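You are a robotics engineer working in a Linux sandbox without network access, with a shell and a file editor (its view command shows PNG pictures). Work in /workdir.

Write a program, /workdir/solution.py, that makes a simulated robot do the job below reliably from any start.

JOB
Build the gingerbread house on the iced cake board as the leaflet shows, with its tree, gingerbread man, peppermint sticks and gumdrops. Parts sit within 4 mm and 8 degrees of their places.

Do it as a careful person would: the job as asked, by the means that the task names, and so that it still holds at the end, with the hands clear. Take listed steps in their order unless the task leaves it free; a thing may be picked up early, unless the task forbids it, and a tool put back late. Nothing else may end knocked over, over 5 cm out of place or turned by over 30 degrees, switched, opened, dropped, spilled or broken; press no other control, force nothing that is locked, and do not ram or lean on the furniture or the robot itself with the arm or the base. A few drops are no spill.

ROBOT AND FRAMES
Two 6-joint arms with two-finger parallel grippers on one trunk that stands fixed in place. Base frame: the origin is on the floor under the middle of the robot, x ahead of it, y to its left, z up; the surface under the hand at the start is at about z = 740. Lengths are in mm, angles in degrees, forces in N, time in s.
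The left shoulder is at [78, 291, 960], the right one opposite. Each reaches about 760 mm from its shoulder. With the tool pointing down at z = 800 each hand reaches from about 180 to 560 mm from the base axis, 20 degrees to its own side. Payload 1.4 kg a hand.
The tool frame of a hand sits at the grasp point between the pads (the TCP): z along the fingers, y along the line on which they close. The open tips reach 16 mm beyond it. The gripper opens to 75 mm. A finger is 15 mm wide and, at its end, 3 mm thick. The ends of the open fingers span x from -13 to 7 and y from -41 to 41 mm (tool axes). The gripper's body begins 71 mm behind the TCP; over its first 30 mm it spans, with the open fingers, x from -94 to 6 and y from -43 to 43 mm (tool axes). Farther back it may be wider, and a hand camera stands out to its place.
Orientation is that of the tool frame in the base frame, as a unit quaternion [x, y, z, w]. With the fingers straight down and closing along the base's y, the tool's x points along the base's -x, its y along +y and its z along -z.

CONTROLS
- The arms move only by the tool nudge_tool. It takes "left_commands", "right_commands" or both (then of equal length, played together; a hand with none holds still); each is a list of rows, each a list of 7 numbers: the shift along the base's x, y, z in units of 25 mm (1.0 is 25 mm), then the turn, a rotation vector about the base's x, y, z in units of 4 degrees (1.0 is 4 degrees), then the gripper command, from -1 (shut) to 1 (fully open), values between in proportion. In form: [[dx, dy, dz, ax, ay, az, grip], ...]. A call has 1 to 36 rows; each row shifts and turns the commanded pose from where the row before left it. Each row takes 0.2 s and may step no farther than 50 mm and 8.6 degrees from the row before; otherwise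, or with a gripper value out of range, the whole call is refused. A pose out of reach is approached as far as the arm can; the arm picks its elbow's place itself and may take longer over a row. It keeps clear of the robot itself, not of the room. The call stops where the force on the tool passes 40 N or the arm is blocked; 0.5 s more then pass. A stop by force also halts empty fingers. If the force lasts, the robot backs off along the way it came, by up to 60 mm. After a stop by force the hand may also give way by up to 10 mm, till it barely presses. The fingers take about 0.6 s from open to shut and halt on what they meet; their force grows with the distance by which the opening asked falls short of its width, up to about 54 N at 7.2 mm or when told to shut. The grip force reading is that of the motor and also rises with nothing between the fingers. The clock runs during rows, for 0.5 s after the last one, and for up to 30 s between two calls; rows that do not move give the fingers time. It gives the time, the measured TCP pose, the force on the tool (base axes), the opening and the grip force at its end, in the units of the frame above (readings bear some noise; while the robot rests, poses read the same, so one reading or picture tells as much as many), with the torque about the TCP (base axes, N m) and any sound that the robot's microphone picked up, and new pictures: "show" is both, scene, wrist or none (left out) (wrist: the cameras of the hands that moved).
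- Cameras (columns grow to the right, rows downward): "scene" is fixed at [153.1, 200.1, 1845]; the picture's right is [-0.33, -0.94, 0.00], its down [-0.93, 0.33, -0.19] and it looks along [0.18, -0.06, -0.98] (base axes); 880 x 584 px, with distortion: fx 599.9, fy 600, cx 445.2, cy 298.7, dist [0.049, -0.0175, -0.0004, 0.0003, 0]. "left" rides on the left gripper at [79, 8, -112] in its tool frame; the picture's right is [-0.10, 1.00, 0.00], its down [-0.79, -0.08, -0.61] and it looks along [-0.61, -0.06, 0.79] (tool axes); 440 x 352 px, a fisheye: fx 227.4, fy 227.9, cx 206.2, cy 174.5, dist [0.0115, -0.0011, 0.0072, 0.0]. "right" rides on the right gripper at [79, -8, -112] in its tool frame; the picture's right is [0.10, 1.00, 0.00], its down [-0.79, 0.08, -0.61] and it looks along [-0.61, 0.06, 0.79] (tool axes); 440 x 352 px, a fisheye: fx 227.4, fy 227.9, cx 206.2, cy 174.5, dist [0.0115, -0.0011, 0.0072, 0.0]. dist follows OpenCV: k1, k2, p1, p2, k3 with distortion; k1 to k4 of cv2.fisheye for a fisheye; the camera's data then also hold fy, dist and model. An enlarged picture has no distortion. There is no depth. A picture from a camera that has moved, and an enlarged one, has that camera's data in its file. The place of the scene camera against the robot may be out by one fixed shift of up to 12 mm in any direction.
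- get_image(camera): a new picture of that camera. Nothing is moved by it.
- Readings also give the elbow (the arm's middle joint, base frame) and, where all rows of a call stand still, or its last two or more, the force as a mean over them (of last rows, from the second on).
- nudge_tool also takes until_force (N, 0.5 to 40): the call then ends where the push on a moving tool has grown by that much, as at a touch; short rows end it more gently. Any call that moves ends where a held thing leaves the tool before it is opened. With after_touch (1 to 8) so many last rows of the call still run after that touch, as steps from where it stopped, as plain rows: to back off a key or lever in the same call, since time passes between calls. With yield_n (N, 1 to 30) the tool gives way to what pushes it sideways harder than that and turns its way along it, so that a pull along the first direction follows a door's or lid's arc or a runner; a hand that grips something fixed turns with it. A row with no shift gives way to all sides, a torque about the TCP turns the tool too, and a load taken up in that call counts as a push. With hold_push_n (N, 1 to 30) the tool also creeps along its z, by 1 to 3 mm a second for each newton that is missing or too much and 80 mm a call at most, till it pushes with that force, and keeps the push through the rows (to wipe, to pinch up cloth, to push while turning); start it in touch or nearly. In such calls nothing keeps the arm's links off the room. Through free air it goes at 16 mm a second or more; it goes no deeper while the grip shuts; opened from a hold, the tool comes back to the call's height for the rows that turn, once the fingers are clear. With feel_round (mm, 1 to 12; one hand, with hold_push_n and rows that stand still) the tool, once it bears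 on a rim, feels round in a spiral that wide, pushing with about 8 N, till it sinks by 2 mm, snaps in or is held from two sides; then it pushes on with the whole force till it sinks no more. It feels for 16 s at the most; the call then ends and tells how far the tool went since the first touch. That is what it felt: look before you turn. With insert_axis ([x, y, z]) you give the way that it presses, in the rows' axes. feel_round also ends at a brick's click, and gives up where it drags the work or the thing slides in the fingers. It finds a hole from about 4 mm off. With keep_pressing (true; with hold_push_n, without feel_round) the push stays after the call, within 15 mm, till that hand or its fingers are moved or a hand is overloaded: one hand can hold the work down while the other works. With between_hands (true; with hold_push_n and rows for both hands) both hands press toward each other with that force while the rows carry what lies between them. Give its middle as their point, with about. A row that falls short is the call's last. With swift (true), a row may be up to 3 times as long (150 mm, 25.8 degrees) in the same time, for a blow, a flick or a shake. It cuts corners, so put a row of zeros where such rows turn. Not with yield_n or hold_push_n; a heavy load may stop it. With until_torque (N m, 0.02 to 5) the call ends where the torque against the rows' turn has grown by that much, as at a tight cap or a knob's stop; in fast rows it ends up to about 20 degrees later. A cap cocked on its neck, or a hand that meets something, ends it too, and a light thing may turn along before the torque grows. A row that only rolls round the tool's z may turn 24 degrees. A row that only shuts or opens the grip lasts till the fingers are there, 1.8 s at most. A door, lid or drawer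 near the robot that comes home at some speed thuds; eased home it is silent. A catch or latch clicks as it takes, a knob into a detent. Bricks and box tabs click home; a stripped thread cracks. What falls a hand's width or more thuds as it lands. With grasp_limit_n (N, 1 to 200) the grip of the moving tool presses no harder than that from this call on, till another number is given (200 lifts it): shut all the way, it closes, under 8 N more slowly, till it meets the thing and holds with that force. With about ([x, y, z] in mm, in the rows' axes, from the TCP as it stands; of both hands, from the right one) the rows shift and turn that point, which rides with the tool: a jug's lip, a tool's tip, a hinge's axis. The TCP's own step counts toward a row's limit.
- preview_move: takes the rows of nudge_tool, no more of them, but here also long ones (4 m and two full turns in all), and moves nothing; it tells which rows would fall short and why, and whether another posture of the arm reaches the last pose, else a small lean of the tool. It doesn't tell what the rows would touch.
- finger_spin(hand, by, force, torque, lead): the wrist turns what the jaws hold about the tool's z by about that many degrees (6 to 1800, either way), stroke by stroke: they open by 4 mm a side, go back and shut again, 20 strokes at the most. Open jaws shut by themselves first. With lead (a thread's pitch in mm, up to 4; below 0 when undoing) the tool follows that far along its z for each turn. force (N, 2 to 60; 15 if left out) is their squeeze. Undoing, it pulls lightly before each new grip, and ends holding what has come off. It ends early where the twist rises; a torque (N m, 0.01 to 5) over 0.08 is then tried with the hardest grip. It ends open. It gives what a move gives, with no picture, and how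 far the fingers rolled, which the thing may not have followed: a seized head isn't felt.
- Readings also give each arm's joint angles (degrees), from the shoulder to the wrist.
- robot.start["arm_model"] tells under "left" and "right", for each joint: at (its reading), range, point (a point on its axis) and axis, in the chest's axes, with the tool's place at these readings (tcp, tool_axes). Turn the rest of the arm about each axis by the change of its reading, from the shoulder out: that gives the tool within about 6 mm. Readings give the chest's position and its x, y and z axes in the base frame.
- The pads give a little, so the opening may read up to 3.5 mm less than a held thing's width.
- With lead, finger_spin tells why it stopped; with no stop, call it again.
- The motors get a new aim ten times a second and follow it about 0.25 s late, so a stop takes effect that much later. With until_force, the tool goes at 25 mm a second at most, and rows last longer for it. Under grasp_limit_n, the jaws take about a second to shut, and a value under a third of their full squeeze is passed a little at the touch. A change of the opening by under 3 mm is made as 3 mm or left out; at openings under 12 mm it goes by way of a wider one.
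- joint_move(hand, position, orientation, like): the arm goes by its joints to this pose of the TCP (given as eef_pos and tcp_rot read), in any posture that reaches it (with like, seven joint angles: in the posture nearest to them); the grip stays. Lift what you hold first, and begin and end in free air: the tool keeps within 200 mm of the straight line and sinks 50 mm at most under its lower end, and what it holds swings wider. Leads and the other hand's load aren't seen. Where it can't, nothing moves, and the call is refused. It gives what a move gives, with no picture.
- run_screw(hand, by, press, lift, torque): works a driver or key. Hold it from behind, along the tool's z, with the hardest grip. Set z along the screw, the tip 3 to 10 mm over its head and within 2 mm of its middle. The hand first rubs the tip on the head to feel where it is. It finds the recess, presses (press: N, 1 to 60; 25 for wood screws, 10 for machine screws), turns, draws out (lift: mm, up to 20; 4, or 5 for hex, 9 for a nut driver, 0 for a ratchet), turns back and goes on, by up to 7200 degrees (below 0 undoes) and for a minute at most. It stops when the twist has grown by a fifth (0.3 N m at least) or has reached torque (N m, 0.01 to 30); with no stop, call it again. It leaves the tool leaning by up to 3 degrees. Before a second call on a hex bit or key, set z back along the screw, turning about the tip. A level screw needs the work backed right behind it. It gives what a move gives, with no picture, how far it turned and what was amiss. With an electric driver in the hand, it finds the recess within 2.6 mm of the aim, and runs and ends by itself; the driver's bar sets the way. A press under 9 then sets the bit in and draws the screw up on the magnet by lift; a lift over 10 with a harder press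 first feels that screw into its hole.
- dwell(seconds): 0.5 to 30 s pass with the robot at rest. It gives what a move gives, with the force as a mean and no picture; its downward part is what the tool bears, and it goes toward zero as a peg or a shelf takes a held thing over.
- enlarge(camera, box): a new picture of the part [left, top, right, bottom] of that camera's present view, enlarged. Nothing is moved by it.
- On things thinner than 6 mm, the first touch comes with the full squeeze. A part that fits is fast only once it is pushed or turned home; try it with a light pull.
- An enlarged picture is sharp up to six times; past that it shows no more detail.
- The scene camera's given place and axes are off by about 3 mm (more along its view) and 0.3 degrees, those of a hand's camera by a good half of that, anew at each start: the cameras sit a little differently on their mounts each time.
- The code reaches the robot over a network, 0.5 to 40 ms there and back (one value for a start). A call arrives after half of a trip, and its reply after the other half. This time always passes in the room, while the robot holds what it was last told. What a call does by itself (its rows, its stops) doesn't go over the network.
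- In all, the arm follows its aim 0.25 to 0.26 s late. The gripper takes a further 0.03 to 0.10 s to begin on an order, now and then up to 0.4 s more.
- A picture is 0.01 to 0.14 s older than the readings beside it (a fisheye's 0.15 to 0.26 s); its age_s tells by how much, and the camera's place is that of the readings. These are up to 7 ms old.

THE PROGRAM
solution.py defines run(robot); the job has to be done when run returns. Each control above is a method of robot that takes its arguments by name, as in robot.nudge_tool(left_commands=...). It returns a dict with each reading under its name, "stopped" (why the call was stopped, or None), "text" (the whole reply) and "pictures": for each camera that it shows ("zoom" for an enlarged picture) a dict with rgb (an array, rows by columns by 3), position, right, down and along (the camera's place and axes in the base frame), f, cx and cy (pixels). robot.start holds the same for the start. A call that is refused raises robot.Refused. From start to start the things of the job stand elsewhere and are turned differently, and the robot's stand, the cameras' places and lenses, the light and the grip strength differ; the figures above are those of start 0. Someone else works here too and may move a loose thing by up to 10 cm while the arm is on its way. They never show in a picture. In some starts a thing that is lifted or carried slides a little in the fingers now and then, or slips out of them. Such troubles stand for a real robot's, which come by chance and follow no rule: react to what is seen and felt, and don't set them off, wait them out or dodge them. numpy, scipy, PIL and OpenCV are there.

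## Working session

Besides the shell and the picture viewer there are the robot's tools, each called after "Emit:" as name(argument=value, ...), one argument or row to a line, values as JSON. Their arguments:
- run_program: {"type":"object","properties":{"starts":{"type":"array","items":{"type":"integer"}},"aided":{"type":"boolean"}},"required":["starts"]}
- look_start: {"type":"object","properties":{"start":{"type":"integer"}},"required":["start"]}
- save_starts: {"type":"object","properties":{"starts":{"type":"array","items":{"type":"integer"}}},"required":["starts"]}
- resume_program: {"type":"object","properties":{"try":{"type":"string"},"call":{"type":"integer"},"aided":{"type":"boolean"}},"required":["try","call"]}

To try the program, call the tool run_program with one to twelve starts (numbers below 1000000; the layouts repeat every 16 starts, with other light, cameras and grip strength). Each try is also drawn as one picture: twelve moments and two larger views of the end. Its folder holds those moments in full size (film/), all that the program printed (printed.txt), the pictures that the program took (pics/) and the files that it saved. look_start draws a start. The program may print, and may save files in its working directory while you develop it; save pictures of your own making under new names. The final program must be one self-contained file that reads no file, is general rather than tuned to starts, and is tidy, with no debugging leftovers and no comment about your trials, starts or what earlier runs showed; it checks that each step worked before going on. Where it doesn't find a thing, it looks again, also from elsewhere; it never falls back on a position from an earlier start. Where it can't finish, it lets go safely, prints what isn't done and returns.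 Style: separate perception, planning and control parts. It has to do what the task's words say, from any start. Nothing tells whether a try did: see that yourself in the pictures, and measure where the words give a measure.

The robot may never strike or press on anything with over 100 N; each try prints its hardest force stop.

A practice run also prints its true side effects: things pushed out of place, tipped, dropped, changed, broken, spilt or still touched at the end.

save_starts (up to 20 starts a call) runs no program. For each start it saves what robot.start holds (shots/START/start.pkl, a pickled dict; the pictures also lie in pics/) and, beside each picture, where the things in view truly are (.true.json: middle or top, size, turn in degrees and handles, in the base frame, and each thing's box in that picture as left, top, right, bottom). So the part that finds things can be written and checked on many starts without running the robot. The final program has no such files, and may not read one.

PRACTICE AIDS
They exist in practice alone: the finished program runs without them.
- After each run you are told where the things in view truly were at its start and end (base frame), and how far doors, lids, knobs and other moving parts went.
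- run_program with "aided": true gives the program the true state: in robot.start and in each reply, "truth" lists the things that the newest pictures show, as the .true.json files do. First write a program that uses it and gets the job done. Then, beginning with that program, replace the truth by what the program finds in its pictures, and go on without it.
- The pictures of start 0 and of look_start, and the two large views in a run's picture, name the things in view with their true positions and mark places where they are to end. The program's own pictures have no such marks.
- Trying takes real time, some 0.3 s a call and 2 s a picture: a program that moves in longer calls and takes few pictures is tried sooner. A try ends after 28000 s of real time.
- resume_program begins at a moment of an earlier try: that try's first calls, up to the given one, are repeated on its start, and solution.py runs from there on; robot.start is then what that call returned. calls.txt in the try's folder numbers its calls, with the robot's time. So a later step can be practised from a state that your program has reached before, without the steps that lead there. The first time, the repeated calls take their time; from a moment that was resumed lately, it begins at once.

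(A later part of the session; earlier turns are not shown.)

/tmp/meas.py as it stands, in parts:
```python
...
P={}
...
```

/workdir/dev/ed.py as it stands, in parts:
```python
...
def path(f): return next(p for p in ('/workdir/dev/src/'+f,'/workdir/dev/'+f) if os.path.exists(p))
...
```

View /tmp/v.png

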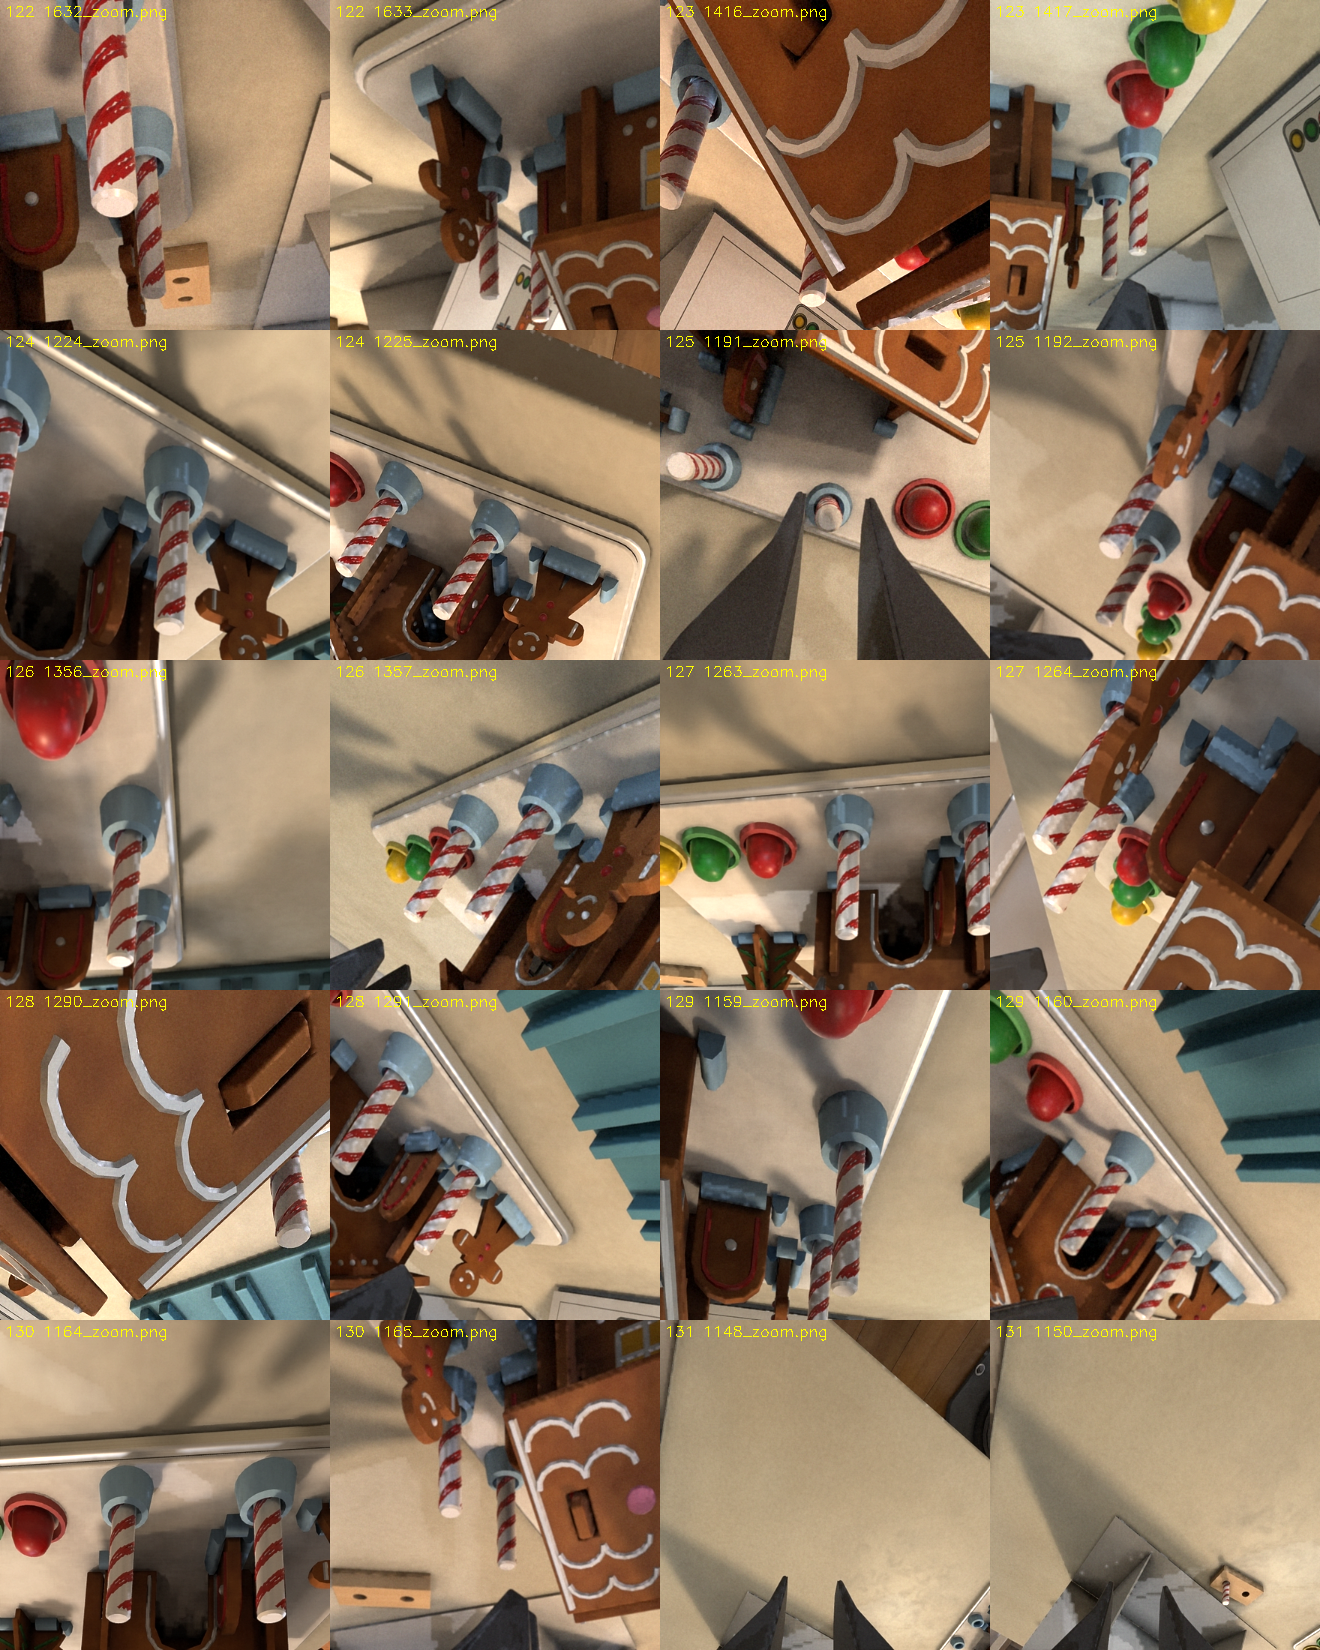

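```bash
cd /workdir; cmp solution.py dev/bak/solution_final_b.py && echo same; ls runs/058_start122; ls runs/058_start122/film | head -20; cat /tmp/meas.py | head -80
```

```text
same
calls.txt
film
film.png
pics
printed.txt
solution.py
00_0s.png
01_42s.png
02_106s.png
03_191s.png
04_318s.png
05_440s.png
06_675s.png
07_943s.png
08_1163s.png
09_1362s.png
10_1678s.png
11_1917s.png
import numpy as np
D={122:((420,118,89),dict(wall=[(399,132,179),(397,46,179)],dg=[(447,89,89)],wg=[(351,91,89)],tree=[(381,209,90),(381,210,180)],roof=[(397,48,89),(401,132,89)],door=[(469,68,179)],man=[(493,15,89)],chim=[(399,90,89)],stick=[(510,118),(508,60)],red=[(496,164)],green=[(497,197)])),
123:((431,10,92),dict(wall=[(408,24,3),(411,-62,3)],dg=[(457,-16,-88)],wg=[(361,-21,-88)],tree=[(386,98,93),(386,97,2)],roof=[(408,-61,93),(407,24,93)],door=[(482,-37,-178)],man=[(510,-87,90)],chim=[(406,-18,93)],stick=[(520,16),(523,-43)],red=[(504,61)],green=[(504,94)])),
124:((451,-12,-87),dict(wall=[(470,60,3),(474,-26,3)],dg=[(425,14,-87)],wg=[(520,19,-87)],tree=[(499,-100,94),(500,-101,-176)],roof=[(471,59,93),(476,-26,-87)],door=[(400,34,-177)],man=[(372,84,93)],chim=[(473,16,93)],stick=[(359,40),(362,-19)],red=[(380,-64)],green=[(381,-97)])),
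125:((425,20,8),dict(wall=[(437,44,-81),(352,31,-81)],dg=[(403,-10,9)],wg=[(389,84,9)],tree=[(509,75,9),(510,75,-81)],roof=[(438,42,-172),(354,30,-172)],door=[(384,-36,-81)],man=[(338,-69,9)],chim=[(396,38,8)],stick=[(440,-68),(383,-76)],red=[(483,-47)],green=[(517,-41)])),
126:((479,54,-98),dict(wall=[(511,120,-7),(500,35,-7)],dg=[(458,82,83)],wg=[(553,71,-97)],tree=[(510,-41,82),(511,-42,173)],roof=[(501,35,-97),(511,119,83)],door=[(439,108,172)],man=[(418,162,-97)],chim=[(506,77,83)],stick=[(399,121),(391,64)],red=[(400,17)],green=[(395,-17)])),
127:((465,-17,-94),dict(wall=[(491,53,-3),(486,-33,-3)],dg=[(441,11,-93)],wg=[(536,6,-93)],tree=[(502,-109,-93),(502,-109,179)],roof=[(487,-34,87),(491,51,87)],door=[(419,35,176)],man=[(396,87,88)],chim=[(491,8,-93)],stick=[(376,-13),(378,44)],red=[(387,-61)],green=[(386,-94)])),
128:((390,12,173),dict(wall=[(372,-8,-98),(458,-19,-98)],dg=[(422,33,-7)],wg=[(407,-61,-8)],tree=[(295,-19,174),(296,-20,84)],roof=[(373,-6,-9),(457,-18,-9)],door=[(444,54,-97)],man=[(499,71,173)],chim=[(415,-12,-9)],stick=[(456,93),(399,100)],red=[(352,92)],green=[(318,95)])),
129:((377,41,-180),dict(wall=[(362,18,91),(449,19,91)],dg=[(405,66,-179)],wg=[(407,-29,-179)],tree=[(287,-3,-178),(287,-2,91)],roof=[(448,19,1),(364,19,1)],door=[(425,90,-90)],man=[(476,115,-179)],chim=[(406,20,1)],stick=[(374,130),(433,130)],red=[(328,114)],green=[(296,114)])),
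130:((461,23,4),dict(wall=[(388,40,-86),(474,46,-85)],dg=[(436,-5,4)],wg=[(429,91,4)],tree=[(548,72,-175),(547,73,95)],roof=[(474,46,4),(390,40,4)],door=[(416,-30,-85)],man=[(366,-58,-175)],chim=[(432,46,-176)],stick=[(470,-65),(411,-70)],red=[(515,-46)],green=[(548,-43)])),
131:((440,11,19),dict(wall=[(367,8,-71),(448,37,-71)],dg=[(423,-22,19)],wg=[(393,68,19)],tree=[(512,79,-161),(514,79,109)],roof=[(448,37,19),(368,9,-161)],door=[(409,-52,-71)],man=[(369,-92,-161)],chim=[(408,23,19)],red=[(509,-43)],green=[(541,-33)]))}
import sys; sys.path.insert(0,'/workdir/dev/src')
from b_kit import *
N={'wall':'wall','dg':'doorway gable','wg':'window gable','tree':'lower tree half','roof':'roof','door':'door','man':'man','chim':'chimney','stick':'stick','red':'red gumdrop','green':'green gumdrop'}
P={}
for g in leaflet():
    for s in g:
        c=SHAPES[s.name].triangles.reshape(-1,3); mid=(c.min(0)+c.max(0))/2
        P.setdefault(s.name,[]).append(apply(s.places[0],mid)[:2])
for st,((bx,by,a),parts) in D.items():
    R=turn(Z,-a)[:2,:2]; out=[]; yaw=0
    for k,L in parts.items():
        e=max(min(np.linalg.norm(R@(p[0]-bx,p[1]-by)-q) for q in P[N[k]]) for p in L); out.append(f'{k} {e:.1f}')
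        yaw=max([yaw]+[abs((p[2]-a+45)%90-45) for p in L if len(p)>2])
    print(st,*out,'| yaw',yaw)
```

```bash
cd /workdir; for s in 122 124 128 129 130; do echo == $s; grep -i -n "gumdrop\|yellow" runs/058_start$s/printed.txt | head -12; done; ls runs/058_start122/*.* 
```

```text
== 122
15:The left hand has set the yellow gumdrop.
16:The left hand has set the green gumdrop.
17:The left hand has set the red gumdrop.
== 124
13:The right hand has set the yellow gumdrop.
14:The right hand has set the green gumdrop.
15:The right hand has set the red gumdrop.
== 128
13:The right hand has set the yellow gumdrop.
14:The right hand has set the green gumdrop.
15:The right hand has set the red gumdrop.
== 129
12:The right hand has set the yellow gumdrop.
13:The right hand has set the green gumdrop.
14:The right hand has set the red gumdrop.
== 130
12:The right hand has set the yellow gumdrop.
13:The right hand has set the green gumdrop.
14:The right hand has set the red gumdrop.
runs/058_start122/calls.txt
runs/058_start122/film.png
runs/058_start122/printed.txt
runs/058_start122/solution.py
```

```bash
cd /workdir; cat /tmp/cs.py; for s in 122 124 128 129 130; do ls runs/058_start$s/pics/*.png | wc -l;  ls runs/058_start$s/pics/*.png | tail -22 | xargs -n1 basename | tr '\n' ' '; echo; done; cat runs/058_start131/printed.txt; cat runs/058_start124/printed.txt
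```

```text
import sys,glob,os,cv2,numpy as np
run=sys.argv[1]; ims=[]
T={int(l.split()[0]):l.split()[1] for l in open(f'/workdir/runs/{run}/calls.txt') if l.split() and l.split()[0].isdigit()}
for f in sorted(glob.glob(f'/workdir/runs/{run}/pics/*.png'),key=lambda f:int(os.path.basename(f).split('_')[0])):
    n=int(os.path.basename(f).split('_')[0])
    if any(int(w.partition('-')[0])<=n<=int(w.partition('-')[2] or w) for w in sys.argv[3:]):
        im=cv2.imread(f); s=280/max(im.shape[:2]); im=cv2.resize(im,None,fx=s,fy=s); im=np.clip(im*(170/max(np.percentile(im,90),30)),0,255).astype('u1')
        p=np.zeros((280,280,3),'u1'); p[:im.shape[0],:im.shape[1]]=im; cv2.putText(p,f'{n} {T.get(n,"")}',(4,16),0,0.5,(0,255,255),1); ims.append(p)
c=6; ims+=[np.zeros((280,280,3),'u1')]*(-len(ims)%c)
cv2.imwrite(sys.argv[2],np.vstack([np.hstack(ims[i:i+c]) for i in range(0,len(ims),c)])); print(len(ims))
572
957_zoom.png 958_zoom.png 962_zoom.png 963_zoom.png 966_zoom.png 967_zoom.png 968_zoom.png 969_zoom.png 972_zoom.png 973_zoom.png 980_zoom.png 981_zoom.png 983_zoom.png 984_zoom.png 988_zoom.png 989_zoom.png 992_zoom.png 993_zoom.png 994_zoom.png 995_zoom.png 998_zoom.png 999_zoom.png 
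403
935_zoom.png 936_zoom.png 940_zoom.png 942_zoom.png 944_zoom.png 949_zoom.png 956_zoom.png 959_zoom.png 960_zoom.png 962_zoom.png 963_zoom.png 967_zoom.png 968_zoom.png 973_zoom.png 974_zoom.png 975_zoom.png 976_zoom.png 989_zoom.png 990_zoom.png 993_zoom.png 995_zoom.png 997_zoom.png 
405
916_zoom.png 917_zoom.png 926_zoom.png 927_zoom.png 931_zoom.png 932_zoom.png 937_zoom.png 938_zoom.png 940_zoom.png 941_zoom.png 946_zoom.png 947_zoom.png 951_zoom.png 952_zoom.png 966_zoom.png 967_zoom.png 981_zoom.png 982_zoom.png 986_zoom.png 988_zoom.png 990_zoom.png 995_zoom.png 
357
928_zoom.png 936_zoom.png 940_zoom.png 941_zoom.png 943_zoom.png 944_zoom.png 948_zoom.png 949_zoom.png 954_zoom.png 955_zoom.png 956_zoom.png 957_zoom.png 970_zoom.png 971_zoom.png 976_zoom.png 978_zoom.png 980_zoom.png 985_zoom.png 993_zoom.png 996_zoom.png 997_zoom.png 999_zoom.png 
360
932_zoom.png 934_zoom.png 937_zoom.png 942_zoom.png 950_zoom.png 953_zoom.png 954_zoom.png 956_zoom.png 957_zoom.png 959_zoom.png 960_zoom.png 964_zoom.png 965_zoom.png 970_zoom.png 971_zoom.png 972_zoom.png 973_zoom.png 986_zoom.png 987_zoom.png 991_zoom.png 993_zoom.png 995_zoom.png 
The left hand has set the wall.
The left hand has set the wall.
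The left hand has set the door.
The left hand has set the window gable.
The left hand has set the doorway gable.
The left hand has set the roof.
The right hand has set the roof.
The left hand has set the lower tree half.
The right hand has set the chimney.
The left hand has set the man.
The left hand has set the upper tree half.
The right hand has set the yellow gumdrop.
The right hand has set the green gumdrop.
The right hand has set the red gumdrop.
Setback with the stick: stopped in row 1 (right hand): the held thing left the tool; the commanded pose is now the measured one
Giving up a step: the stick is not to be found
Not done: stick, stick
Setback with the board: lost sight of the board
The left hand has set the wall.
The left hand has set the wall.
The left hand has set the door.
The left hand has set the window gable.
The left hand has set the doorway gable.
The right hand has set the roof.
The left hand has set the roof.
The left hand has set the lower tree half.
The right hand has set the chimney.
The left hand has set the man.
The left hand has set the upper tree half.
The right hand has set the yellow gumdrop.
The right hand has set the green gumdrop.
The right hand has set the red gumdrop.
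The right hand has set the stick.
The right hand has set the stick.
The house is built.
```

View /workdir/runs/058_start122/film.png

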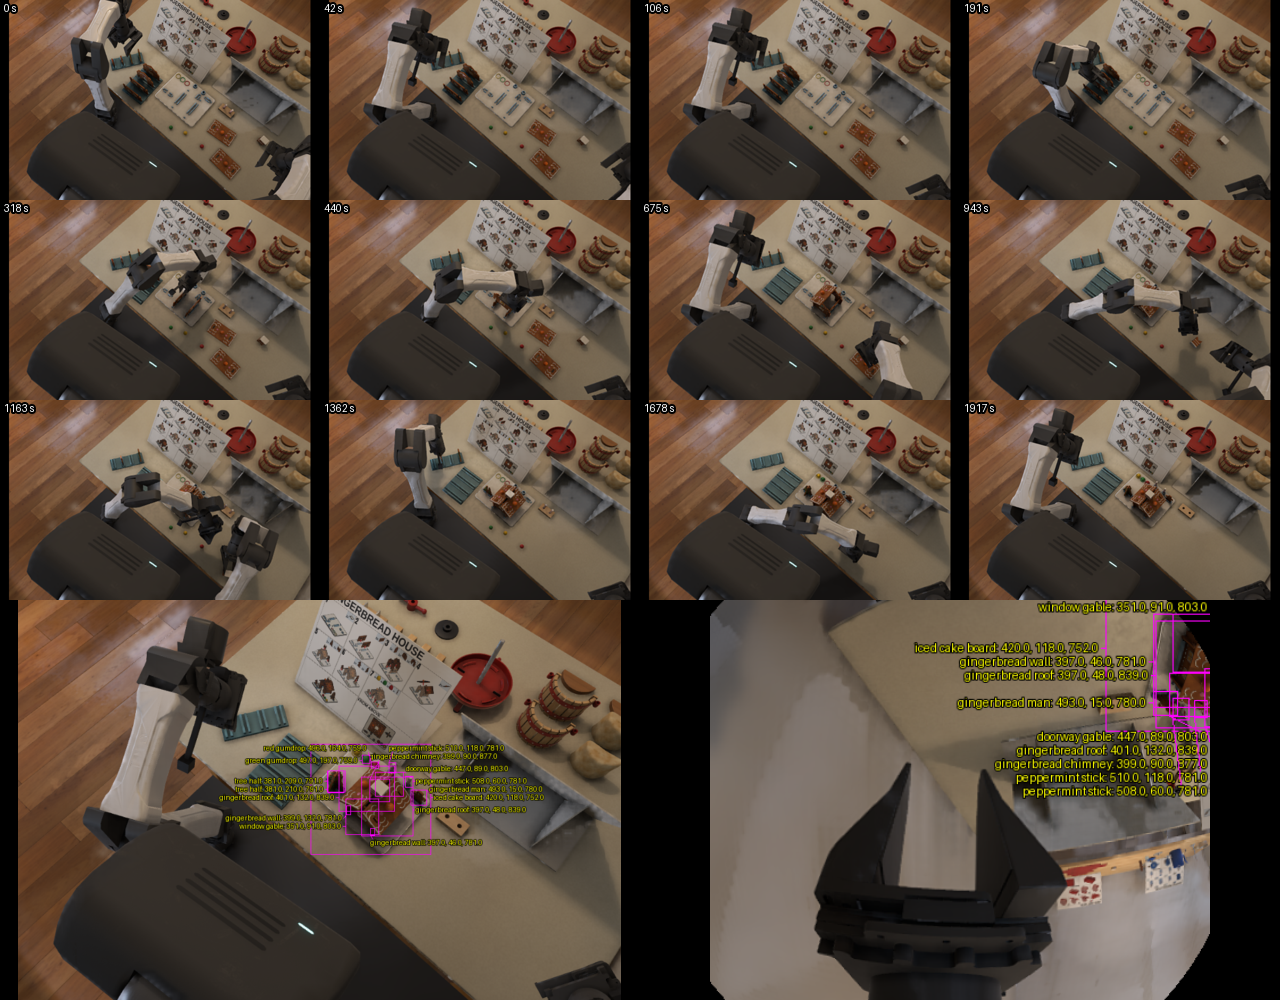

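```bash
cd /workdir; cat > /tmp/cs2.py <<'E'
import sys,glob,os,cv2,numpy as np
rows=[]
for st in sys.argv[2:]:
    fs=sorted(glob.glob(f'/workdir/runs/058_start{st}/pics/*.png'),key=lambda f:int(os.path.basename(f).split('_')[0]))[-130:]
    sc=[]
    for f in fs:
        im=cv2.imread(f); h=cv2.cvtColor(im,cv2.COLOR_BGR2HSV).astype(int)
        y=((h[...,0]>19)&(h[...,0]<34)&(h[...,1]>170)&(h[...,2]>70)).mean()
        g=((h[...,0]>45)&(h[...,0]<80)&(h[...,1]>130)&(h[...,2]>40)).mean()
        r=(((h[...,0]<3)|(h[...,0]>172))&(h[...,1]>170)&(h[...,2]>50)).mean()
        sc.append((min(y,g)>0.0006,f))
    pick=[f for k,f in sc if k]
    pick=[pick[int(i)] for i in np.linspace(max(0,len(pick)-24),len(pick)-1,6)] if pick else []
    ims=[]
    for f in pick:
        im=cv2.imread(f); s=300/max(im.shape[:2]); im=cv2.resize(im,None,fx=s,fy=s); im=np.clip(im*(170/max(np.percentile(im,90),30)),0,255).astype('u1')
        p=np.zeros((300,300,3),'u1'); p[:im.shape[0],:im.shape[1]]=im; cv2.putText(p,f'{st} {os.path.basename(f)}',(4,16),0,0.5,(0,255,255),1); ims.append(p)
    ims+=[np.zeros((300,300,3),'u1')]*(6-len(ims)); rows.append(np.hstack(ims))
cv2.imwrite(sys.argv[1],np.vstack(rows))
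E
cd dev && ./py /tmp/cs2.py /tmp/v.png 122 124 128 129 130
```

```text
(no output)
```

View /tmp/v.png

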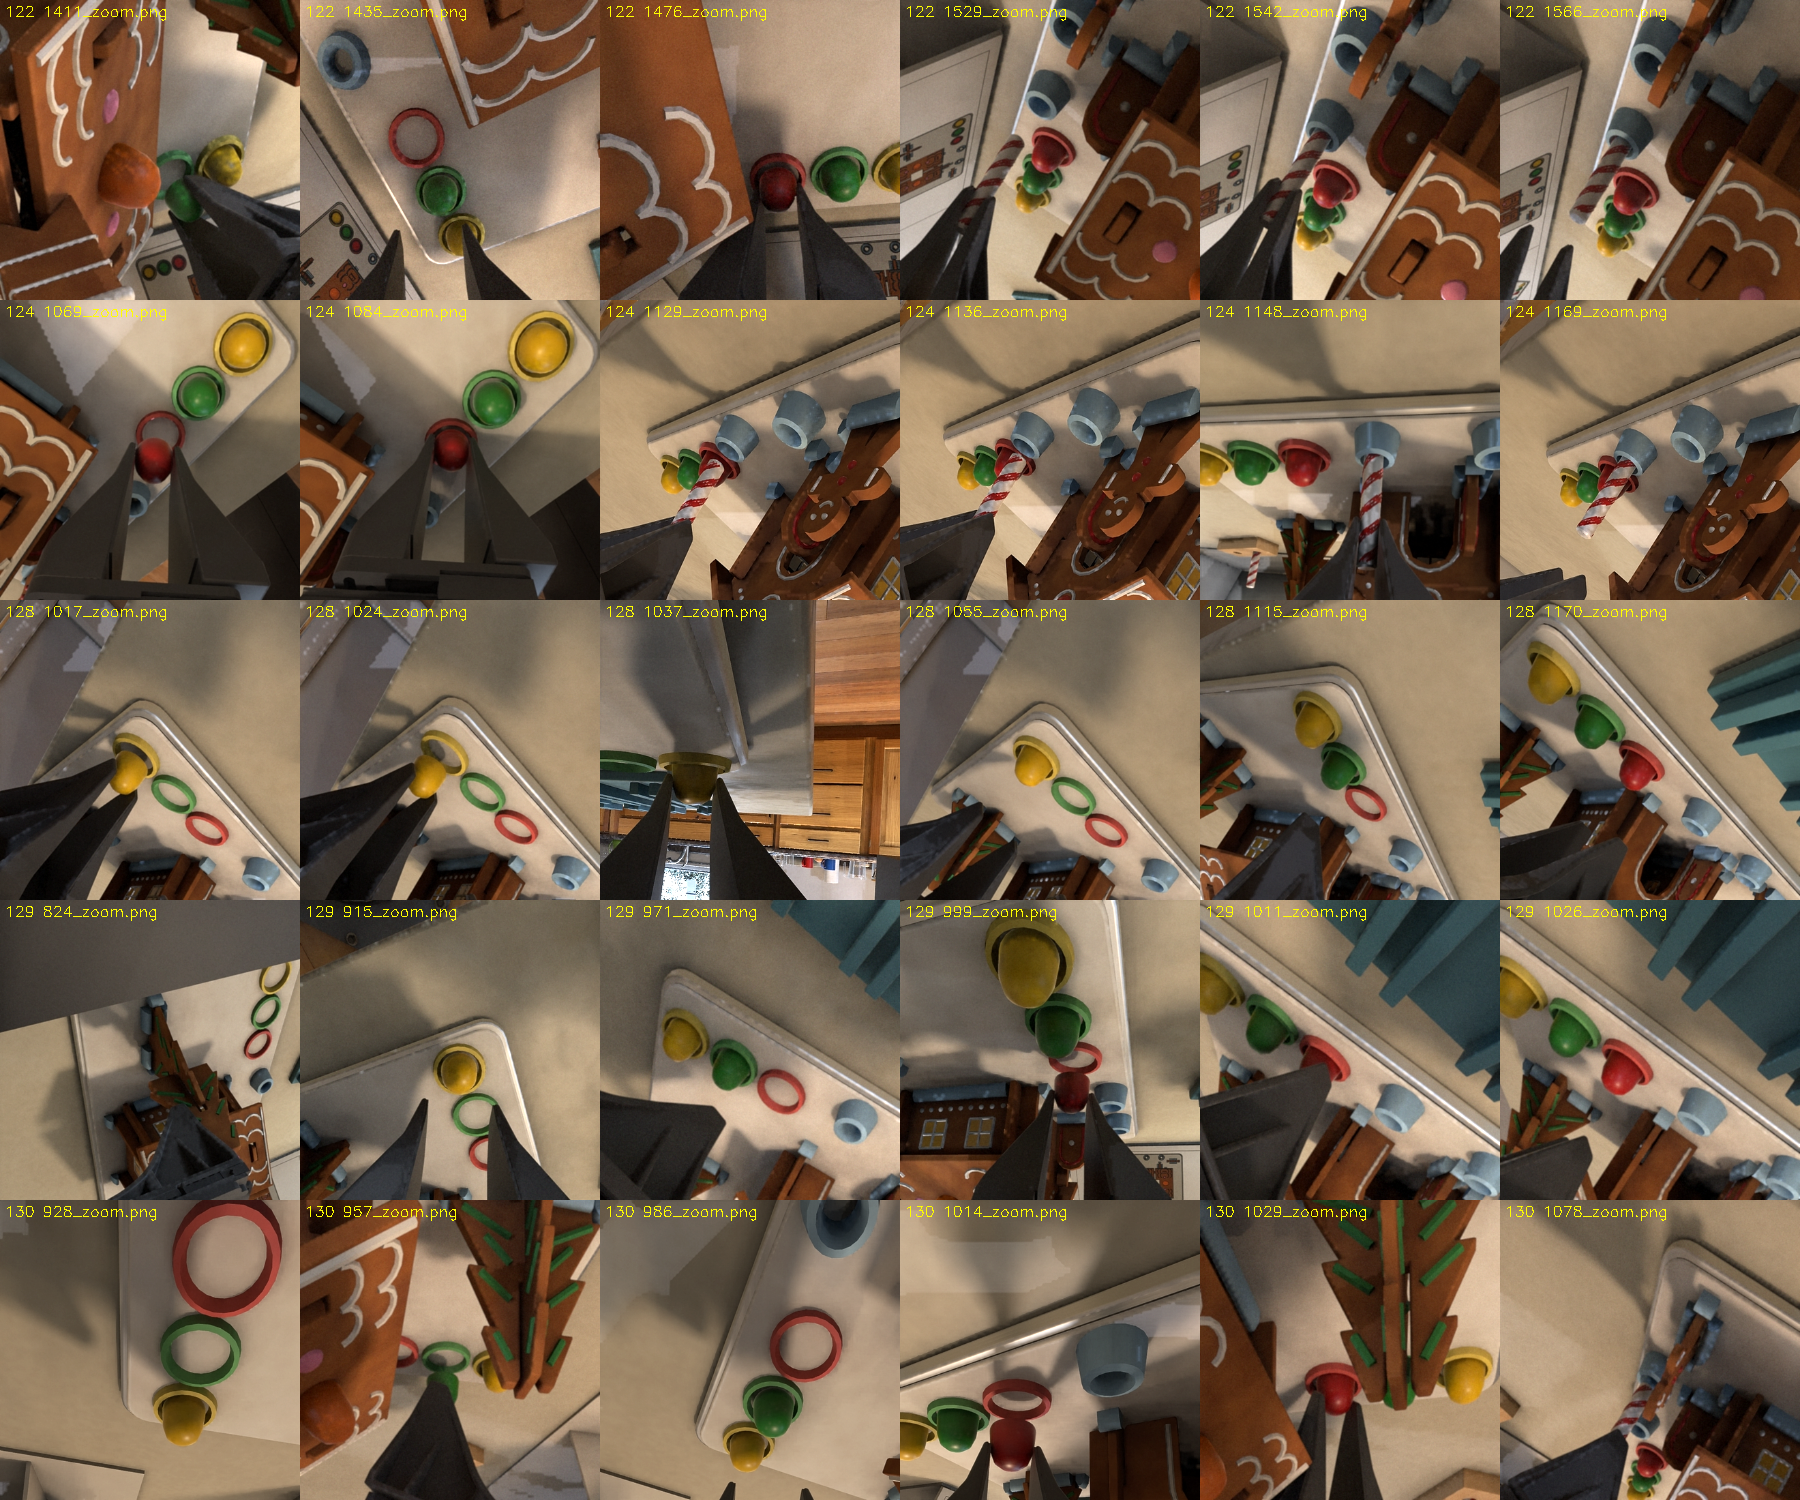

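```bash
cd /workdir; ls shots | tr '\n' ' '; echo; f=$(ls shots/*/pics/*scene*.true.json | head -1); echo $f; head -c 2500 $f; echo; cd dev; cat >> /tmp/meas.py <<'E'
for k,v in P.items(): print(k,np.round(v,1).tolist())
E
./py /tmp/meas.py
```

```text
0 1 10 11 12 13 14 15 2 3 4 5 6 7 8 9 
shots/0/pics/000_scene.true.json
{"time_s": 0.0, "things": [{"name": "iced cake board", "centre": [421.0, 13.0, 752.0], "size": [270.0, 210.0, 24.0], "yaw": 173.0, "tilt": 0, "foot_top_z": [740.0, 764.0], "box": [449, 172, 565, 329]}, {"name": "gingerbread wall", "centre": [360.0, 250.0, 779.0], "size": [124.0, 6.0, 62.0], "yaw": -95.0, "tilt": 0, "foot_top_z": [748.0, 810.0], "box": [345, 313, 382, 330]}, {"name": "doorway gable", "centre": [463.0, 241.0, 801.0], "size": [114.0, 6.0, 107.0], "yaw": -95.0, "tilt": 0, "foot_top_z": [748.0, 855.0], "box": [335, 249, 382, 275]}, {"name": "tree half", "centre": [487.0, 419.0, 789.0], "size": [62.0, 6.0, 82.0], "yaw": -97.0, "tilt": 0, "foot_top_z": [748.0, 830.0], "box": [255, 272, 291, 290]}, {"name": "gingerbread roof", "centre": [351.0, -426.0, 752.0], "size": [82.0, 132.0, 25.0], "yaw": -160.0, "tilt": 0, "foot_top_z": [740.0, 765.0], "box": [684, 170, 767, 245]}, {"name": "gingerbread wall", "centre": [411.0, 246.0, 779.0], "size": [124.0, 6.0, 62.0], "yaw": -95.0, "tilt": 0, "foot_top_z": [748.0, 810.0], "box": [338, 283, 382, 302]}, {"name": "window gable", "centre": [515.0, 237.0, 801.0], "size": [114.0, 6.0, 107.0], "yaw": -95.0, "tilt": 0, "foot_top_z": [748.0, 855.0], "box": [328, 219, 387, 249]}, {"name": "tree half", "centre": [539.0, 412.0, 789.0], "size": [62.0, 6.0, 82.0], "yaw": -97.0, "tilt": 0, "foot_top_z": [748.0, 830.0], "box": [251, 244, 286, 263]}, {"name": "gingerbread roof", "centre": [395.0, -206.0, 752.0], "size":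 [82.0, 132.0, 25.0], "yaw": 1.0, "tilt": 0, "foot_top_z": [740.0, 765.0], "box": [567, 193, 649, 255]}, {"name": "gingerbread door cookie", "centre": [384.0, 432.0, 773.0], "size": [30.0, 6.0, 50.0], "yaw": -97.0, "tilt": 0, "foot_top_z": [748.0, 798.0], "box": [270, 334, 292, 344]}, {"name": "gingerbread man", "centre": [436.0, 426.0, 778.0], "size": [45.0, 6.0, 60.0], "yaw": -97.0, "tilt": 0, "foot_top_z": [748.0, 808.0], "box": [262, 304, 289, 316]}, {"name": "gingerbread chimney", "centre": [479.0, -453.0, 763.0], "size": [36.0, 30.0, 47.0], "yaw": -34.0, "tilt": 0, "foot_top_z": [740.0, 787.0], "box": [702, 123, 730, 153]}, {"name": "peppermint stick", "centre": [478.0, -202.0, 775.0], "size": [10.0, 10.0, 62.0], "yaw": -91.0, "tilt": 0, "foot_top_z": [744.0, 806.0], "box": [588, 170, 599, 186]}, {"name": "peppermint stick", "centre": [478.0, -242.0, 775.0], "size": [10.0, 10.0, 62.0], "yaw": -91.0, "tilt": 0, "foot_top_z": [744.0, 806.0], "box": [607, 163, 621, 180]}, {"name": "red gumdrop", "centre
122 wall 1.5 dg 1.7 wg 2.1 tree 2.3 roof 3.3 door 1.0 man 0.7 chim 1.9 stick 0.6 red 1.0 green 1.5 | yaw 1
123 wall 0.8 dg 1.9 wg 0.5 tree 1.7 roof 3.1 door 1.1 man 1.9 chim 3.9 stick 1.4 red 0.6 green 1.6 | yaw 2
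124 wall 1.2 dg 1.8 wg 1.3 tree 2.2 roof 3.3 door 1.4 man 1.2 chim 2.1 stick 0.8 red 0.8 green 0.1 | yaw 1
125 wall 1.8 dg 2.8 wg 2.9 tree 1.7 roof 4.1 door 1.6 man 3.1 chim 2.5 stick 1.9 red 0.2 green 1.9 | yaw 1
126 wall 2.2 dg 4.0 wg 1.6 tree 2.5 roof 3.7 door 2.8 man 2.9 chim 2.4 stick 1.9 red 1.3 green 1.3 | yaw 1
127 wall 1.3 dg 2.4 wg 1.5 tree 1.2 roof 2.9 door 1.2 man 2.8 chim 2.6 stick 2.6 red 1.4 green 1.5 | yaw 3
128 wall 0.8 dg 1.2 wg 2.9 tree 1.0 roof 3.2 door 1.6 man 2.5 chim 1.8 stick 1.6 red 0.6 green 0.9 | yaw 2
129 wall 0.7 dg 1.1 wg 1.5 tree 1.5 roof 1.1 door 1.9 man 2.2 chim 1.4 stick 1.5 red 1.7 green 1.4 | yaw 2
130 wall 0.5 dg 1.8 wg 1.5 tree 1.6 roof 2.0 door 1.4 man 0.8 chim 2.9 stick 1.7 red 2.1 green 2.7 | yaw 1
131 wall 2.5 dg 1.8 wg 3.1 tree 3.1 roof 3.4 door 0.3 man 0.5 chim 2.4 red 0.9 green 0.1 | yaw 0
wall [[-72.0, 22.4], [14.7, 22.4]]
door [[-49.8, -49.2]]
window gable [[-28.6, 70.6]]
doorway gable [[-28.6, -25.8]]
roof [[12.6, 22.4], [-69.9, 22.4]]
lower tree half [[90.2, 42.6]]
chimney [[-28.6, 22.4]]
man [[-101.2, -74.4]]
upper tree half [[90.2, 42.6]]
yellow gumdrop [[114.4, -74.4]]
green gumdrop [[81.2, -74.4]]
red gumdrop [[48.0, -74.4]]
stick [[-56.8, -89.4], [1.6, -89.4]]
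```

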